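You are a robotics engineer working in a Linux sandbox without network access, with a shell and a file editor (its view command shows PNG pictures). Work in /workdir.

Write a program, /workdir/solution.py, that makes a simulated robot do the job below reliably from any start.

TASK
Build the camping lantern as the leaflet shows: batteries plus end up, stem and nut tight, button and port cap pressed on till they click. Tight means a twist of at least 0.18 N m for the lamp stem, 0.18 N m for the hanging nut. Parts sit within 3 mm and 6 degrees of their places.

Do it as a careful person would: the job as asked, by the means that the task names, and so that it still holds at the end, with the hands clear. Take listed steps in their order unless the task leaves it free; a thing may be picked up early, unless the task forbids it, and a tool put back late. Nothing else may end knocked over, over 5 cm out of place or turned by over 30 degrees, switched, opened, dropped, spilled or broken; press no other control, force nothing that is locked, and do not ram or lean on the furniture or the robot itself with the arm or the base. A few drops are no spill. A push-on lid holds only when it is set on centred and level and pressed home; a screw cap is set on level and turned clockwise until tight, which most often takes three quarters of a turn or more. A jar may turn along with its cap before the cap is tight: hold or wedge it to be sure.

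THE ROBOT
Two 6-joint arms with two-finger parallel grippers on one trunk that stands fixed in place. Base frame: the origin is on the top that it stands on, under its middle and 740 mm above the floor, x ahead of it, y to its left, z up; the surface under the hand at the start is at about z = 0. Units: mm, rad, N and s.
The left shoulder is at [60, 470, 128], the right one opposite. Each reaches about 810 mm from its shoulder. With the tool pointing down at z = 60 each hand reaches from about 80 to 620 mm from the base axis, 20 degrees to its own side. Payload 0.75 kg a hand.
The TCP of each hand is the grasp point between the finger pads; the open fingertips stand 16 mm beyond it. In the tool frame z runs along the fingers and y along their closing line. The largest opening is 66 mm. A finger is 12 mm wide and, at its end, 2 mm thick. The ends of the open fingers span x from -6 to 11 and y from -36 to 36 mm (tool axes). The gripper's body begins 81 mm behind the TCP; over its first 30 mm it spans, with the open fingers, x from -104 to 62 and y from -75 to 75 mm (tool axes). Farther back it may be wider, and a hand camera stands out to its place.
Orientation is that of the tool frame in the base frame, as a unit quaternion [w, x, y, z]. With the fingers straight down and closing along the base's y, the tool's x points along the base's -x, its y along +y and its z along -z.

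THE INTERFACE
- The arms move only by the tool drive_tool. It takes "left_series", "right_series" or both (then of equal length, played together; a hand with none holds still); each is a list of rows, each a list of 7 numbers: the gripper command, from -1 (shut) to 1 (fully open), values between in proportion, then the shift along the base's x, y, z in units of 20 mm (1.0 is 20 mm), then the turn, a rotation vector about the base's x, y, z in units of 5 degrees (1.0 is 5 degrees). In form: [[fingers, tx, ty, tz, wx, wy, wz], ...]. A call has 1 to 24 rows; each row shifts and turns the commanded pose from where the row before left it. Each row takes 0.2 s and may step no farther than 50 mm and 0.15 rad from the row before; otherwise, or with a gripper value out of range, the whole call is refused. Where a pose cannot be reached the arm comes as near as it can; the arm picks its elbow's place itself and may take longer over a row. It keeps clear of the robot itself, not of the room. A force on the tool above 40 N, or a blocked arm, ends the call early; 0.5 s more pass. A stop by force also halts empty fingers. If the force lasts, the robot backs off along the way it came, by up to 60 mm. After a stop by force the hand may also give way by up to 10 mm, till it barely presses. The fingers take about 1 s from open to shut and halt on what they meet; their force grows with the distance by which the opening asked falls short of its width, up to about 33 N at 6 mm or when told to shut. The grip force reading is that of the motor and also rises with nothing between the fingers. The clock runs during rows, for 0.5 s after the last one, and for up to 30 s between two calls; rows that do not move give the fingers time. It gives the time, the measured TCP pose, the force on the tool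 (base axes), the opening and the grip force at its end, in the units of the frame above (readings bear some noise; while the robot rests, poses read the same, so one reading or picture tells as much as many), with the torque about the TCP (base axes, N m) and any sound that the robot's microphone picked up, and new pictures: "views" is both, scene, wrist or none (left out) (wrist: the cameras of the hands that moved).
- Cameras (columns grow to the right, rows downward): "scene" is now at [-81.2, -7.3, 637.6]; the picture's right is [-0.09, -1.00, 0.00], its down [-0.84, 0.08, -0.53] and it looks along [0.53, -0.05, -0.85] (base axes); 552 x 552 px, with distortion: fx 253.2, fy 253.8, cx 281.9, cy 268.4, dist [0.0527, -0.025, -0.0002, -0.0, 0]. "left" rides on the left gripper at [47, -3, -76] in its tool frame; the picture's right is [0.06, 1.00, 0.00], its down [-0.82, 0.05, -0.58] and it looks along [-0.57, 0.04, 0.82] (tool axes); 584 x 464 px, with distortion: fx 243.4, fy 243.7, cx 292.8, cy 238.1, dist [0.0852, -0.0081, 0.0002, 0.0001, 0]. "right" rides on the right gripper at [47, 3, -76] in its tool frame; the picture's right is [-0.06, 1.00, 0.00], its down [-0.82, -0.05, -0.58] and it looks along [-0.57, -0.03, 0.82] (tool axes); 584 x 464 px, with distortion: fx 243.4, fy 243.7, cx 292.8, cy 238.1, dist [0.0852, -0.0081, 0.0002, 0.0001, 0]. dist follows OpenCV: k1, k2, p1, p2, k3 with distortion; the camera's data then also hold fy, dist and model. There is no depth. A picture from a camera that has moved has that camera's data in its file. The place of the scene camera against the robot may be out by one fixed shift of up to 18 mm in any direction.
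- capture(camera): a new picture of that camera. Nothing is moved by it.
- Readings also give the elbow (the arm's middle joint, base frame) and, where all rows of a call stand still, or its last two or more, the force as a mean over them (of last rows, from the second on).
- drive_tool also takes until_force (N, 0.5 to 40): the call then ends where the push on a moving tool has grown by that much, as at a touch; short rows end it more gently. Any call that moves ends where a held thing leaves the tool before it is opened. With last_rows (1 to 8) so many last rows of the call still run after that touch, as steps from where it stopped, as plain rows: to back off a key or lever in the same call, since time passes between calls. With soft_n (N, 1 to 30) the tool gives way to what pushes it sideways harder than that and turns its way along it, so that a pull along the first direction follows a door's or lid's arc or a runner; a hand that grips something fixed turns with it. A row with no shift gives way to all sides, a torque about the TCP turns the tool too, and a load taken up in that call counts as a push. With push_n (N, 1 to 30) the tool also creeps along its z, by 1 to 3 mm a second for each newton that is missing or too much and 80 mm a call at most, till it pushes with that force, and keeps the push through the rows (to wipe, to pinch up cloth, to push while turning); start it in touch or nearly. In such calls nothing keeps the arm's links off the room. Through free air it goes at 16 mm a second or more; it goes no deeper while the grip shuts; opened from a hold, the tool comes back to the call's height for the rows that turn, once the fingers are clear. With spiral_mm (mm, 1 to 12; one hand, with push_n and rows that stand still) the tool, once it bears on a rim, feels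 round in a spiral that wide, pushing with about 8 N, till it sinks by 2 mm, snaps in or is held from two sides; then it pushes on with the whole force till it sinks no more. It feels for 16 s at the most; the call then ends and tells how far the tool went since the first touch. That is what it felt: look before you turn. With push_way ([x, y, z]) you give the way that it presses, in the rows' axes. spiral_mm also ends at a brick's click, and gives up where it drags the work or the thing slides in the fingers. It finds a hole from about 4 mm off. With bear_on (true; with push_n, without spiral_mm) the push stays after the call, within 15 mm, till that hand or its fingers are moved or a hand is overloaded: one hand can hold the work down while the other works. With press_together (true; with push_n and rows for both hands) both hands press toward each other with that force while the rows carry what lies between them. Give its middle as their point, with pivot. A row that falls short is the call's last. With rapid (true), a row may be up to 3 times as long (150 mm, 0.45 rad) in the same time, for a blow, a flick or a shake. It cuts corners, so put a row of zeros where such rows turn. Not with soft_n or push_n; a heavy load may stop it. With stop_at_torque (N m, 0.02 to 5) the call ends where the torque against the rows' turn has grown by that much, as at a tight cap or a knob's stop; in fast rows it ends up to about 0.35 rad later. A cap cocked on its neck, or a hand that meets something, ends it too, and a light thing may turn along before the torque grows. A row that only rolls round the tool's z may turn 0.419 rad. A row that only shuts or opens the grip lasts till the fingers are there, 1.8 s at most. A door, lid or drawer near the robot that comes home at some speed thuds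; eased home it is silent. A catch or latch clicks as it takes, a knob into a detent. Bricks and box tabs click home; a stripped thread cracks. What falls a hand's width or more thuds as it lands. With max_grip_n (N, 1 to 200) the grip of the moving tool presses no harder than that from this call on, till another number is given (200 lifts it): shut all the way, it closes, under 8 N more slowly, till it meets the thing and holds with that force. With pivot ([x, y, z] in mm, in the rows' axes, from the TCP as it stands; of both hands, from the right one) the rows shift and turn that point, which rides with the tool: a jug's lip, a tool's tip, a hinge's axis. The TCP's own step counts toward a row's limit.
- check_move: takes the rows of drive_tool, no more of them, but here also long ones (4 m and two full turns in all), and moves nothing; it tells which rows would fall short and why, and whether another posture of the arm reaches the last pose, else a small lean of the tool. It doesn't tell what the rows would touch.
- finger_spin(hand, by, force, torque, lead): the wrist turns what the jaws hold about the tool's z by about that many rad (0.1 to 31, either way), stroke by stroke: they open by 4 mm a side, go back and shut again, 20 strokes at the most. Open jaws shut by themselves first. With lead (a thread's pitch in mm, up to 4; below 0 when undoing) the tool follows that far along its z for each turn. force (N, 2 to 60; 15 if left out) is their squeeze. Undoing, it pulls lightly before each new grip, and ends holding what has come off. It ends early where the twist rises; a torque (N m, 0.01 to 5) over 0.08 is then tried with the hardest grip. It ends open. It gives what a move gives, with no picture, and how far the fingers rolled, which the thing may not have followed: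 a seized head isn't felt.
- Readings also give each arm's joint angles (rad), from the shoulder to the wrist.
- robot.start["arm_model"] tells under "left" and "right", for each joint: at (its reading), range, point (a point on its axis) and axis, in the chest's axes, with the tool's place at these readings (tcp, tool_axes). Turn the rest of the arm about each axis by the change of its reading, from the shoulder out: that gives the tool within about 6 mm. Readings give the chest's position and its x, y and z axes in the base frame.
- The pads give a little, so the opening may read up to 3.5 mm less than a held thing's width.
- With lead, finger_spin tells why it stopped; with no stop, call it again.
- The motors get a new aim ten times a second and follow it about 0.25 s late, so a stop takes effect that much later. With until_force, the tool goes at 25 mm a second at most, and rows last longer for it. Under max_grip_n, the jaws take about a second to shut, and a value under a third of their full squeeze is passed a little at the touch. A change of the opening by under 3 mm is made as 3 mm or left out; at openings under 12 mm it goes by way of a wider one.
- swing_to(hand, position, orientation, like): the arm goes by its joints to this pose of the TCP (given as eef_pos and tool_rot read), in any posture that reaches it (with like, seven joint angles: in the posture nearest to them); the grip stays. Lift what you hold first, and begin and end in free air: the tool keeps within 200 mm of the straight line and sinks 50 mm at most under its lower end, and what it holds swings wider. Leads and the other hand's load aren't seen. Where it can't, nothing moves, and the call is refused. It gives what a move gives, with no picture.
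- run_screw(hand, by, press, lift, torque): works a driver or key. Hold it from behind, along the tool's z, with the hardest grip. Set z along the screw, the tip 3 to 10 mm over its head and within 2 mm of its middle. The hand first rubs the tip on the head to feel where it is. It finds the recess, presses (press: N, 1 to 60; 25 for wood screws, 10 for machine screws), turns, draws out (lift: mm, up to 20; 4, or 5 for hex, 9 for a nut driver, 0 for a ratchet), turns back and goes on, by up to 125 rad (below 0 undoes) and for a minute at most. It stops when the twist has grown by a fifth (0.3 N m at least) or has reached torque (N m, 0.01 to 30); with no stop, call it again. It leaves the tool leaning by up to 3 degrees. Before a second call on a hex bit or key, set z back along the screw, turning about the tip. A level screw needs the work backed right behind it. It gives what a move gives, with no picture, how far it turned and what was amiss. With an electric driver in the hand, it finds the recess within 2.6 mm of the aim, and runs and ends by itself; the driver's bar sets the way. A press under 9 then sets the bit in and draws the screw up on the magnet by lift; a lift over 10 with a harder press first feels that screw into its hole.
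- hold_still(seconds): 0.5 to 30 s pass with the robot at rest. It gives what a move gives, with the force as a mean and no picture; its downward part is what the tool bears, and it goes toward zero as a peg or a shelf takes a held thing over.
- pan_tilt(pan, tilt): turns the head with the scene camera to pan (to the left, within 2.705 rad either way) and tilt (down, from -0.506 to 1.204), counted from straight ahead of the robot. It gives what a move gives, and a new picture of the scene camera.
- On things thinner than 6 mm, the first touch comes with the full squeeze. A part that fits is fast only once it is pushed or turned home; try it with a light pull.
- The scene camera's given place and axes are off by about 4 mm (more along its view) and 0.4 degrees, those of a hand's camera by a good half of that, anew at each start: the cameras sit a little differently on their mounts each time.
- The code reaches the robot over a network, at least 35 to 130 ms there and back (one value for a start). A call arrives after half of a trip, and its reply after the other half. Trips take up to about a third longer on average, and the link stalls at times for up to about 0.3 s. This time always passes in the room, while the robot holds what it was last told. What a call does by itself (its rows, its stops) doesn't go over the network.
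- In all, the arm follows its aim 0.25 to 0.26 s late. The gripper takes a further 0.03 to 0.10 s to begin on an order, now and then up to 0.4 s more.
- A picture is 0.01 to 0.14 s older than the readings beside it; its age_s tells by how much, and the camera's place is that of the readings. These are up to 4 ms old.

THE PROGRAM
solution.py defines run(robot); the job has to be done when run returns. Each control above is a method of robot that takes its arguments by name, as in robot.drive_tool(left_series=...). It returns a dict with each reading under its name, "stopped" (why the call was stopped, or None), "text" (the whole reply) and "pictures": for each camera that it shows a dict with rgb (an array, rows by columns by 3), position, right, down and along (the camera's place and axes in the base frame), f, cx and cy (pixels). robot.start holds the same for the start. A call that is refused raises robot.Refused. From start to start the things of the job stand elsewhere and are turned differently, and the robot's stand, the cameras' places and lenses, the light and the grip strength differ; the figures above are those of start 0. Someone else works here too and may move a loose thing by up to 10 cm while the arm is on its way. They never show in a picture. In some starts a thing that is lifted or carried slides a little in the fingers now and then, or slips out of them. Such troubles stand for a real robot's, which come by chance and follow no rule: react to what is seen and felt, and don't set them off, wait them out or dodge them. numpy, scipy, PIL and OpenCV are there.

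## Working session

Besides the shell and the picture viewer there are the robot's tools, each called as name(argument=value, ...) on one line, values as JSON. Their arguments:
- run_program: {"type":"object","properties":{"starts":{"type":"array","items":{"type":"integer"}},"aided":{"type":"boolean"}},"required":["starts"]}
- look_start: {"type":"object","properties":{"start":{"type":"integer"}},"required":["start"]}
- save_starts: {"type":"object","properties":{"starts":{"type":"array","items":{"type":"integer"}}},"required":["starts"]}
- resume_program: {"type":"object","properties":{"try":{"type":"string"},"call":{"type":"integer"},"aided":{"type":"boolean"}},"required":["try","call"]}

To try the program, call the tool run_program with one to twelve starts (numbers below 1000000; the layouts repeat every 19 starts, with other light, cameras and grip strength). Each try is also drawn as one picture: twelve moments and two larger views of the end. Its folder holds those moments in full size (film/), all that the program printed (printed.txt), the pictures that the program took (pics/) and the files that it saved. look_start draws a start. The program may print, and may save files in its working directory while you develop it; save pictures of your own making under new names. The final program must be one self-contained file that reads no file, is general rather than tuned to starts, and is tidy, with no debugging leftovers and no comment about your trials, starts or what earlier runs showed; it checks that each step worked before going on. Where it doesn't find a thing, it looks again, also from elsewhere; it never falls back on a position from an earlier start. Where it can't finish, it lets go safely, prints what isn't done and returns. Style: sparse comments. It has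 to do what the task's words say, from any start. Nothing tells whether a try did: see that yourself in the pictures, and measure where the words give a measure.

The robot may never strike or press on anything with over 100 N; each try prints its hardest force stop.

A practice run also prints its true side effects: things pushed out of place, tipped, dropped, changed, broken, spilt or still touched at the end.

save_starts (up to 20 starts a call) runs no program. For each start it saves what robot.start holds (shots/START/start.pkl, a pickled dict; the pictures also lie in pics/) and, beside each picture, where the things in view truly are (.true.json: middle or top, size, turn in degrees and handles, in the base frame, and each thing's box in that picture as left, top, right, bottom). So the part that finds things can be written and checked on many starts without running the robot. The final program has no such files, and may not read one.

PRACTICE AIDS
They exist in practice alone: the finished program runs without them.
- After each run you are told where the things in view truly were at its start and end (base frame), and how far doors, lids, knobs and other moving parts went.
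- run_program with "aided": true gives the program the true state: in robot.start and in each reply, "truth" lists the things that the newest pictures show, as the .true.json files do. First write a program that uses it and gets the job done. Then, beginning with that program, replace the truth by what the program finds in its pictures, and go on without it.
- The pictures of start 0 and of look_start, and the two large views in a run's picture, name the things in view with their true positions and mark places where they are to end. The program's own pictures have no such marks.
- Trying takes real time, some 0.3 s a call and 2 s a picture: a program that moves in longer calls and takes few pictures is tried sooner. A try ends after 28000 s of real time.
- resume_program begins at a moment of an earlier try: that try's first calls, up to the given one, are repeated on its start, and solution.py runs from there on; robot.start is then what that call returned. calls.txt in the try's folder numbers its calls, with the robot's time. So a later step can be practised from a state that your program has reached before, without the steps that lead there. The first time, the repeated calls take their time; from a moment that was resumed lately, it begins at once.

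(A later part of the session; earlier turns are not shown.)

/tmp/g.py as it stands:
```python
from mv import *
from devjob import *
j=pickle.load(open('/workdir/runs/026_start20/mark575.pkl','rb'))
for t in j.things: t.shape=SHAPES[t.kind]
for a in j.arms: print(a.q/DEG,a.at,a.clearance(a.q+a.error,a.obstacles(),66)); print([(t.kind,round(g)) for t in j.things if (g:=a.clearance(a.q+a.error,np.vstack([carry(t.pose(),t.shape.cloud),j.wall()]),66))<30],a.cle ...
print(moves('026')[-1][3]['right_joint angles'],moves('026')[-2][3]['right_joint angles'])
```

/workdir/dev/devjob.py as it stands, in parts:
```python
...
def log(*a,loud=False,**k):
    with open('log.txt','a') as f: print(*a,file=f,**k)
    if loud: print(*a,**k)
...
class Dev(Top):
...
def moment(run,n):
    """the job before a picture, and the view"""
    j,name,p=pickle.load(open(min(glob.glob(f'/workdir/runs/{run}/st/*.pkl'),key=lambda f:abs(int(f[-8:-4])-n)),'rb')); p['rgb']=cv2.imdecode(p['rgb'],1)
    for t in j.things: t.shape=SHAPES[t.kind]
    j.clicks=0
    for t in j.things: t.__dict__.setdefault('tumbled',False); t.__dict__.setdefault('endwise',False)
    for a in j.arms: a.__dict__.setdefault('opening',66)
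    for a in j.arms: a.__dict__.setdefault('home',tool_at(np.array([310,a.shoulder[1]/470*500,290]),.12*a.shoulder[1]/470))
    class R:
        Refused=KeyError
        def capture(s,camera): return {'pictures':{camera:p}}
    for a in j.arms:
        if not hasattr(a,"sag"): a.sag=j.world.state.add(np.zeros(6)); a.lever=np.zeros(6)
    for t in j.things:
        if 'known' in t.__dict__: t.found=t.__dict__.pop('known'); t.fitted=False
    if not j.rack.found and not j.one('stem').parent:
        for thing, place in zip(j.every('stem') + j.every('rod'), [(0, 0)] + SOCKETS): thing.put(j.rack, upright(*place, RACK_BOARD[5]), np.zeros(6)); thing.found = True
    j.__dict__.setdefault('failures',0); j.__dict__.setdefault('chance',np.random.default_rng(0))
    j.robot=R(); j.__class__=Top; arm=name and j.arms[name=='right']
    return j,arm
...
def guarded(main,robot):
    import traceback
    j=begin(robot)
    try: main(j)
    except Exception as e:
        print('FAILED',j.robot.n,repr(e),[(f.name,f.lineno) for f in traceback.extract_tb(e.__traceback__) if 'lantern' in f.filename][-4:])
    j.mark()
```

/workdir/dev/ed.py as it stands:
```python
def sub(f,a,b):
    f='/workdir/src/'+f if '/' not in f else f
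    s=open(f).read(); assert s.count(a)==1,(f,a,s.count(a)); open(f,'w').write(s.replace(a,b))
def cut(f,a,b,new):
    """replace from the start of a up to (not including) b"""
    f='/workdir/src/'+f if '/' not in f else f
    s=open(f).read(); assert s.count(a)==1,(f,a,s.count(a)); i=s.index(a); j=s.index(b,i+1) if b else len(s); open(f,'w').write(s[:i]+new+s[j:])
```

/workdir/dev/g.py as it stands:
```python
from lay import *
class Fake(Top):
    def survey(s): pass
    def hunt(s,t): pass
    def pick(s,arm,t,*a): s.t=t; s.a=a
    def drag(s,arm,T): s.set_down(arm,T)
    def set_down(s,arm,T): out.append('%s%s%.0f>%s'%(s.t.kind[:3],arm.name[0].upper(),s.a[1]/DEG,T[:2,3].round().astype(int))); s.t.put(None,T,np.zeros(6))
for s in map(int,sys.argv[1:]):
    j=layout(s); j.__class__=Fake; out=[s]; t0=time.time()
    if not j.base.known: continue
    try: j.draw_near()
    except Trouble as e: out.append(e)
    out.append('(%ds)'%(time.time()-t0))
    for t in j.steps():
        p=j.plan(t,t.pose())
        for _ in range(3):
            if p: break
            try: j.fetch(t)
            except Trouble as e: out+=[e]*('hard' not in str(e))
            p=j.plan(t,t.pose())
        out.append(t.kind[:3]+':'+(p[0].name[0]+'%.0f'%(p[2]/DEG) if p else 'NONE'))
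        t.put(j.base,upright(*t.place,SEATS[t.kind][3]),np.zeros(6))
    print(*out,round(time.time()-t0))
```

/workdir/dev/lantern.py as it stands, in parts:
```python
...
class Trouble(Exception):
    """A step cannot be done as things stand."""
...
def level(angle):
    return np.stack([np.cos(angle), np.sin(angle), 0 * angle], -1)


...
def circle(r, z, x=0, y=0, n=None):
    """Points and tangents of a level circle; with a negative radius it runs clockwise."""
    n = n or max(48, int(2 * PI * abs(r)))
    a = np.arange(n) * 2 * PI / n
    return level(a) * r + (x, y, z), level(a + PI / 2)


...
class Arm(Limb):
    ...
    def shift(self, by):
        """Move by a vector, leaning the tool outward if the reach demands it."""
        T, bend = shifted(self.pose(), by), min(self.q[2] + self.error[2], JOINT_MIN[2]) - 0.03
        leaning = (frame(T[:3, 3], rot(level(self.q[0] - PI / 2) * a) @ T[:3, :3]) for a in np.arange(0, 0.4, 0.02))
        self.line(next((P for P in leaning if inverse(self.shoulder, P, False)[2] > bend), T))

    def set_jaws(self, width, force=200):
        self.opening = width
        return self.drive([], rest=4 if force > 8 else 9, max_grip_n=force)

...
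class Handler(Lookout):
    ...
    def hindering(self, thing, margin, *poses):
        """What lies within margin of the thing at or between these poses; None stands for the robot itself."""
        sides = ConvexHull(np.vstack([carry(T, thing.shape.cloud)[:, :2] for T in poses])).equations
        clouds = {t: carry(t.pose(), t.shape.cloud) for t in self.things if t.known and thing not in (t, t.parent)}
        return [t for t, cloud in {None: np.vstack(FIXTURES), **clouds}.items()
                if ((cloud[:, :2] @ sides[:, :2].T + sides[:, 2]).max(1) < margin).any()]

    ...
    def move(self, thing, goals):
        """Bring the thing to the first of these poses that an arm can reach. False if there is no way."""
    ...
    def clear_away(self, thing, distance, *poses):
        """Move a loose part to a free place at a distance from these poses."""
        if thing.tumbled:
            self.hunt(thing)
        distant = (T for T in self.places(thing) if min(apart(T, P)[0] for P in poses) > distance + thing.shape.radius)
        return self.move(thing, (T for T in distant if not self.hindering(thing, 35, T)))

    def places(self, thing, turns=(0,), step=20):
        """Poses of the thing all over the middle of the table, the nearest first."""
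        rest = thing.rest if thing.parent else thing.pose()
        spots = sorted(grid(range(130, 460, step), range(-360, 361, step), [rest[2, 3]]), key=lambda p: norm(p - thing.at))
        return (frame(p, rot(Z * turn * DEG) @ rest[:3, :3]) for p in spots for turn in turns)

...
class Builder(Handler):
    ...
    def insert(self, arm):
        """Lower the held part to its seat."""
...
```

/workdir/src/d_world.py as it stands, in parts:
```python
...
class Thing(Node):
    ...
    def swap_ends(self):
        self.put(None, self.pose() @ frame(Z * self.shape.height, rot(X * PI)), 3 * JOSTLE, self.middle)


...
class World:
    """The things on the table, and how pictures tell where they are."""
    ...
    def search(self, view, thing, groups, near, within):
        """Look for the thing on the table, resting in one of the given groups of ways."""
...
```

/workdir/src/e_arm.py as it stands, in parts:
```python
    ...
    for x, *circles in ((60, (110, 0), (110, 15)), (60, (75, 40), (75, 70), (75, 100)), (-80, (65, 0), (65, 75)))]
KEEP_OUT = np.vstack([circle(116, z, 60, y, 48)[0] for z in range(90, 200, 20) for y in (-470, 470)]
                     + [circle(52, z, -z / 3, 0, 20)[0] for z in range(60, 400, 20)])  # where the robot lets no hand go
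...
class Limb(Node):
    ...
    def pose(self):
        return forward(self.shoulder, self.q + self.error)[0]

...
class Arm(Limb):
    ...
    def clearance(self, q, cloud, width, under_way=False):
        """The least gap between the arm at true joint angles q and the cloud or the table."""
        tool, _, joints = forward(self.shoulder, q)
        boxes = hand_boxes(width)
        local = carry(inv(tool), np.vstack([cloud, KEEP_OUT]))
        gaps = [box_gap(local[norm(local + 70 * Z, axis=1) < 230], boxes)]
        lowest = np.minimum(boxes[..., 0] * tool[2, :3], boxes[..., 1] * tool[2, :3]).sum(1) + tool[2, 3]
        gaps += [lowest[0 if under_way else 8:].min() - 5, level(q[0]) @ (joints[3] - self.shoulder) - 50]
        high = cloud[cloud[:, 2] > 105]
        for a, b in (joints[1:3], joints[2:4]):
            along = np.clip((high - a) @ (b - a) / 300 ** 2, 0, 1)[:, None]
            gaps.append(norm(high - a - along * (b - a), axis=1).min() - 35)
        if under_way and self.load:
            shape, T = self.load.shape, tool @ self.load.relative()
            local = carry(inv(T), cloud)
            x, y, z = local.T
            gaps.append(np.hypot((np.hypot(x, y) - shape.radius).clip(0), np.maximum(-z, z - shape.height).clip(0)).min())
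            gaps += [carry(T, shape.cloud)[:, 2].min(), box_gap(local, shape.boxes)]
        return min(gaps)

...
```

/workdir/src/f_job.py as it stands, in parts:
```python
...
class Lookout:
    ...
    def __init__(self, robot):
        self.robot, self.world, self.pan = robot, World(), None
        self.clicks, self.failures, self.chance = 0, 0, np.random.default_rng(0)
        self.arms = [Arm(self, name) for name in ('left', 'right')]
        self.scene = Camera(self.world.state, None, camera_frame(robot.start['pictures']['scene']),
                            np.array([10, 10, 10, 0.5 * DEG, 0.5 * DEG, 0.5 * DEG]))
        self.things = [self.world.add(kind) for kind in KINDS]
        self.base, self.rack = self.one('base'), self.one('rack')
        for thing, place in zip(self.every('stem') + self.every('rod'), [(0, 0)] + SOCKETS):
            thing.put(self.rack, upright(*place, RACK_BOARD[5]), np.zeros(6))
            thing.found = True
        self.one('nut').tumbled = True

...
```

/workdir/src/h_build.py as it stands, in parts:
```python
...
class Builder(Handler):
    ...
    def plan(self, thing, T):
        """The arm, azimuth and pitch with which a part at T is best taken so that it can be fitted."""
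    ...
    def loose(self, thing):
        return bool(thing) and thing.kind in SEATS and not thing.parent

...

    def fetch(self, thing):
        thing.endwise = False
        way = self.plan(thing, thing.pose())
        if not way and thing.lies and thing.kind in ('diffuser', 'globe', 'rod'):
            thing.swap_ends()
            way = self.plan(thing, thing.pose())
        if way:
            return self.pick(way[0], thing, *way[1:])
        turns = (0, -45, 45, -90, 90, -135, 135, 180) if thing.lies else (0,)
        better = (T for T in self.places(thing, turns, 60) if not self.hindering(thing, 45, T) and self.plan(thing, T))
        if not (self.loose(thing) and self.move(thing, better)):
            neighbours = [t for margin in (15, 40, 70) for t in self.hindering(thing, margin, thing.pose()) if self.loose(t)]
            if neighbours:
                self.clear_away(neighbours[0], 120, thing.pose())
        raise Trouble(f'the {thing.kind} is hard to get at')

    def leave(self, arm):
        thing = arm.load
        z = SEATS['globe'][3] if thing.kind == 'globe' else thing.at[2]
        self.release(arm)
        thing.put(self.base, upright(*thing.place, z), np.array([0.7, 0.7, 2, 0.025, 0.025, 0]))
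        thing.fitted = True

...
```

```bash
cd /workdir/dev; grep -n "KEEP_OUT" /tmp/src_039/*.py; python - <<'E'
from ed import *
cut('e_arm.py','KEEP_OUT = ','PLAY = ','''KEEP_OUT = [np.vstack([circle(r, z, 60, y, 48)[0] for z in range(90, 200, 20) for y in (-470, 470)]
                      + [circle(52, z, -z / 3, 0, 20)[0] for z in range(60, 400, 20)])
            for r in (116, 104)]  # where the robot lets no hand go, with and without room to spare
''')
sub('e_arm.py','np.vstack([cloud, KEEP_OUT])','np.vstack([cloud, self.job.keep_out])')
sub('f_job.py',"self.robot, self.world, self.pan = robot, World(), None","self.robot, self.world, self.pan, self.keep_out = robot, World(), None, KEEP_OUT[0]")
cut('h_build.py','    def fetch(self','    def leave(self','''    def fetch(self, thing):
        """Take a part up so that it can be fitted. Failing that, move it to a better place, or a neighbour away from it."""
        turns = (0, -45, 45, -90, 90, -135, 135, 180) if thing.lies else (0,)
        for self.keep_out in KEEP_OUT:
            thing.endwise = False
            way = self.plan(thing, thing.pose())
            if not way and thing.lies and thing.kind in ('diffuser', 'globe', 'rod'):
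                thing.swap_ends()
                way = self.plan(thing, thing.pose())
            if way:
                return self.pick(way[0], thing, *way[1:])
            better = (T for T in self.places(thing, turns, 60) if not self.hindering(thing, 45, T) and self.plan(thing, T))
            if self.loose(thing) and self.move(thing, better):
                raise Trouble(f'the {thing.kind} had to be moved')
        neighbours = [t for margin in (15, 40, 70) for t in self.hindering(thing, margin, thing.pose()) if self.loose(t)]
        if neighbours:
            self.clear_away(neighbours[0], 120, thing.pose())
        raise Trouble(f'the {thing.kind} is hard to get at')

''')
sub('/workdir/dev/g.py',"('hard' not in str(e))","('hard' not in str(e) and 'moved' not in str(e))")
sub('/workdir/dev/devjob.py',"j.__dict__.setdefault('failures',0);","j.keep_out=KEEP_OUT[0]; j.__dict__.setdefault('failures',0);")
E
cd ..; python build.py; cd dev; cat lay.py; (python g.py 8 & python g.py 2; wait)
```

```text
/tmp/src_039/e_arm.py:17:KEEP_OUT = np.vstack([circle(104, z, 60, y, 40)[0] for z in range(90, 200, 20) for y in (-470, 470)]
/tmp/src_039/e_arm.py:255:        local = carry(inv(tool), np.vstack([cloud, KEEP_OUT]))
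1909 lines
"""layout(s): the job after the first survey"""
from devjob import *
def layout(s):
    f=f'/tmp/lay{s}.pkl'
    if not os.path.exists(f):
        if s<10:
            from surv import setup
            j,v=setup(f'007_start{s}'); j.__class__=Dev
            for t in j.things: t.known or j.find(v,t)
        else: j=pickle.load(open(sorted(glob.glob(f'/workdir/runs/03[56]_start{s}/mark*.pkl'))[-1],'rb'))
        pickle.dump(j,open(f,'wb'))
    j=pickle.load(open(f,'rb')); j.__class__=Top; j.failures=0; j.chance=np.random.default_rng(0)
    for t in j.things: t.shape=SHAPES[t.kind]; t.tumbled=t.endwise=False; t.rest=np.eye(4)
    for a in j.arms: a.home=tool_at(np.array([310,a.shoulder[1]/470*500,290]),.12*a.shoulder[1]/470)
    return j
def plan_view(j,extra=(),sc=.33):
    im=np.full((int(700*sc),int(1250*sc),3),255,np.uint8); P=lambda p:np.c_[(625-p[:,1])*sc,(660-p[:,0])*sc].astype(np.int32)
    cols=dict(base=(0,150,0),hood=(0,200,100),cover=(0,200,100),battery=(255,0,0),seal=(0,0,255),button=(0,200,255),cap=(0,0,0),nut=(150,0,150),rack=(0,80,150))
    for f in FIXTURES: cv2.fillConvexPoly(im,cv2.convexHull(P(f)),(200,200,200))
    for t in j.things:
        if t.known: cv2.fillConvexPoly(im,cv2.convexHull(P(carry(t.pose(),t.shape.cloud))),cols.get(t.kind,(140,140,140)))
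    for T in extra: cv2.polylines(im,[cv2.convexHull(P(carry(T,j.base.shape.cloud)))],True,(0,0,255))
    im[-1]=0; im[:,-1]=0
    return im
if __name__=='__main__':
    ims=[]
    for s in range(19):
        j=layout(s); im=plan_view(j); cv2.putText(im,'%d %d %d'%(s,*[norm((j.base.at-a.shoulder)[:2]) for a in j.arms]),(4,16),0,.5,(0,0,0)); ims.append(im)
    tile(ims,4)Traceback (most recent call last):
  File "/workdir/dev/g.py", line 11, in <module>
    try: j.draw_near()
         ~~~~~~~~~~~^^
  File "/workdir/dev/lantern.py", line 1601, in draw_near
    elif not any(self.clear_away(thing, 160, T, self.base.pose()) for thing in filter(self.loose, in_way)):
             ~~~^^^^^^^^^^^^^^^^^^^^^^^^^^^^^^^^^^^^^^^^^^^^^^^^^^^^^^^^^^^^^^^^^^^^^^^^^^^^^^^^^^^^^^^^^^
  File "/workdir/dev/lantern.py", line 1601, in <genexpr>
    elif not any(self.clear_away(thing, 160, T, self.base.pose()) for thing in filter(self.loose, in_way)):
                 ~~~~~~~~~~~~~~~^^^^^^^^^^^^^^^^^^^^^^^^^^^^^^^^^
  File "/workdir/dev/lantern.py", line 1434, in clear_away
    return self.move(thing, (T for T in distant if not self.hindering(thing, 35, T)))
           ~~~~~~~~~^^^^^^^^^^^^^^^^^^^^^^^^^^^^^^^^^^^^^^^^^^^^^^^^^^^^^^^^^^^^^^^^^
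  File "/workdir/dev/lantern.py", line 1413, in move
    if grips := [(arm, *way) for arm in self.arms for way in self.grips(arm, thing, clouds[arm])]:
                                                             ~~~~~~~~~~^^^^^^^^^^^^^^^^^^^^^^^^^
  File "/workdir/dev/lantern.py", line 1406, in grips
    if (cost := self.taking(arm, thing, azimuth, pitch, cloud, thing.pose())) < np.inf:
                ~~~~~~~~~~~^^^^^^^^^^^^^^^^^^^^^^^^^^^^^^^^^^^^^^^^^^^^^^^^^
  File "/workdir/dev/lantern.py", line 1300, in taking
    return self.effort(arm, grip(thing.kind, point, azimuth, pitch), self.overhead(thing) + 50, grip_width(thing) + 16, cloud)
           ~~~~~~~~~~~^^^^^^^^^^^^^^^^^^^^^^^^^^^^^^^^^^^^^^^^^^^^^^^^^^^^^^^^^^^^^^^^^^^^^^^^^^^^^^^^^^^^^^^^^^^^^^^^^^^^^^^^
  File "/workdir/dev/lantern.py", line 1287, in effort
    gap = all(q is not None for q in path) and min(arm.clearance(q, cloud, width) for q in path)
                                               ~~~^^^^^^^^^^^^^^^^^^^^^^^^^^^^^^^^^^^^^^^^^^^^^^
  File "/workdir/dev/lantern.py", line 1287, in <genexpr>
    gap = all(q is not None for q in path) and min(arm.clearance(q, cloud, width) for q in path)
                                                   ~~~~~~~~~~~~~^^^^^^^^^^^^^^^^^
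  File "/workdir/dev/lantern.py", line 1044, in clearance
    local = carry(inv(tool), np.vstack([cloud, self.job.keep_out]))
                                               ^^^^^^^^^^^^^^^^^
AttributeError: 'Fake' object has no attribute 'keep_out'
Traceback (most recent call last):
  File "/workdir/dev/g.py", line 11, in <module>
    try: j.draw_near()
         ~~~~~~~~~~~^^
  File "/workdir/dev/lantern.py", line 1600, in draw_near
    self.move(self.base, [T for in_way, T in goals if not in_way])
    ~~~~~~~~~^^^^^^^^^^^^^^^^^^^^^^^^^^^^^^^^^^^^^^^^^^^^^^^^^^^^^
  File "/workdir/dev/lantern.py", line 1413, in move
    if grips := [(arm, *way) for arm in self.arms for way in self.grips(arm, thing, clouds[arm])]:
                                                             ~~~~~~~~~~^^^^^^^^^^^^^^^^^^^^^^^^^
  File "/workdir/dev/lantern.py", line 1406, in grips
    if (cost := self.taking(arm, thing, azimuth, pitch, cloud, thing.pose())) < np.inf:
                ~~~~~~~~~~~^^^^^^^^^^^^^^^^^^^^^^^^^^^^^^^^^^^^^^^^^^^^^^^^^
  File "/workdir/dev/lantern.py", line 1300, in taking
    return self.effort(arm, grip(thing.kind, point, azimuth, pitch), self.overhead(thing) + 50, grip_width(thing) + 16, cloud)
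           ~~~~~~~~~~~^^^^^^^^^^^^^^^^^^^^^^^^^^^^^^^^^^^^^^^^^^^^^^^^^^^^^^^^^^^^^^^^^^^^^^^^^^^^^^^^^^^^^^^^^^^^^^^^^^^^^^^^
  File "/workdir/dev/lantern.py", line 1287, in effort
    gap = all(q is not None for q in path) and min(arm.clearance(q, cloud, width) for q in path)
                                               ~~~^^^^^^^^^^^^^^^^^^^^^^^^^^^^^^^^^^^^^^^^^^^^^^
  File "/workdir/dev/lantern.py", line 1287, in <genexpr>
    gap = all(q is not None for q in path) and min(arm.clearance(q, cloud, width) for q in path)
                                                   ~~~~~~~~~~~~~^^^^^^^^^^^^^^^^^
  File "/workdir/dev/lantern.py", line 1044, in clearance
    local = carry(inv(tool), np.vstack([cloud, self.job.keep_out]))
                                               ^^^^^^^^^^^^^^^^^
AttributeError: 'Fake' object has no attribute 'keep_out'
```

```bash
cd /workdir/dev; sed -i 's/j.failures=0; j.chance/j.failures=0; j.keep_out=KEEP_OUT[0]; j.chance/' lay.py; (python g.py 8 & python g.py 2; wait)
cat > sol_full.py <<'E'
import sys; sys.path.insert(0,'/workdir/dev')
from devjob import *
import re
ST=int(re.search(r'start(\d+)',os.getcwd())[1])
DROPS={108:['button','battery','rod'],109:['cap','battery','diffuser'],110:['battery','battery','nut'],111:['button','battery','stem','rod']}.get(ST,[])
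_fetch=Dev.fetch
def fetch(j,t):
    _fetch(j,t)
    if t.kind in DROPS:
        DROPS.remove(t.kind); arm=t.parent; log(j.robot.n,'TEST DROP',t.kind,loud=True)
        if t.kind!='battery': arm.shift(Z*40); arm.shift(30*level(arm.q[0]+2.2))
        arm.opening=arm.width+5; arm.shift(Z*15+20*level(arm.q[0]+2.2)*(t.kind!='battery')); arm.set_jaws(66); arm.shift(Z*20); arm.held_width=0; raise Trouble('test drop')
Dev.fetch=fetch
def main(j):
    lantern.Builder=lambda robot:j
    lantern.run(j.robot); log('END',j.robot.n,loud=True)
def run(robot): guarded(main,robot)
E
cp sol_full.py ../solution.py
```

```text
2 batL0>[150 160] basR0>[190 -20] (2s) but:l0 capR-30>[ 130 -300] cap:r-10 bat:l0 bat:l0 bat:l0 bat:l-10 cov:l0 ste:l0 sea:r50 dif:l30 glo:r20 rod:l20 rod:l10 rod:l10 rod:l20 ref:r-20 hoo:r10 nutR0>[ 250 -240] nut:r-30 15
8 basR0>[190 -20] (1s) but:r0 capR-30>[ 310 -180] cap:r0 bat:l0 bat:l20 bat:l-10 bat:l0 cov:l0 ste:l0 sea:r50 dif:l20 glo:r30 rod:l10 rod:l10 rod:l20 rod:l20 ref:r0 hoo:r10 nutR0>[ 130 -240] nut:r0 15
```

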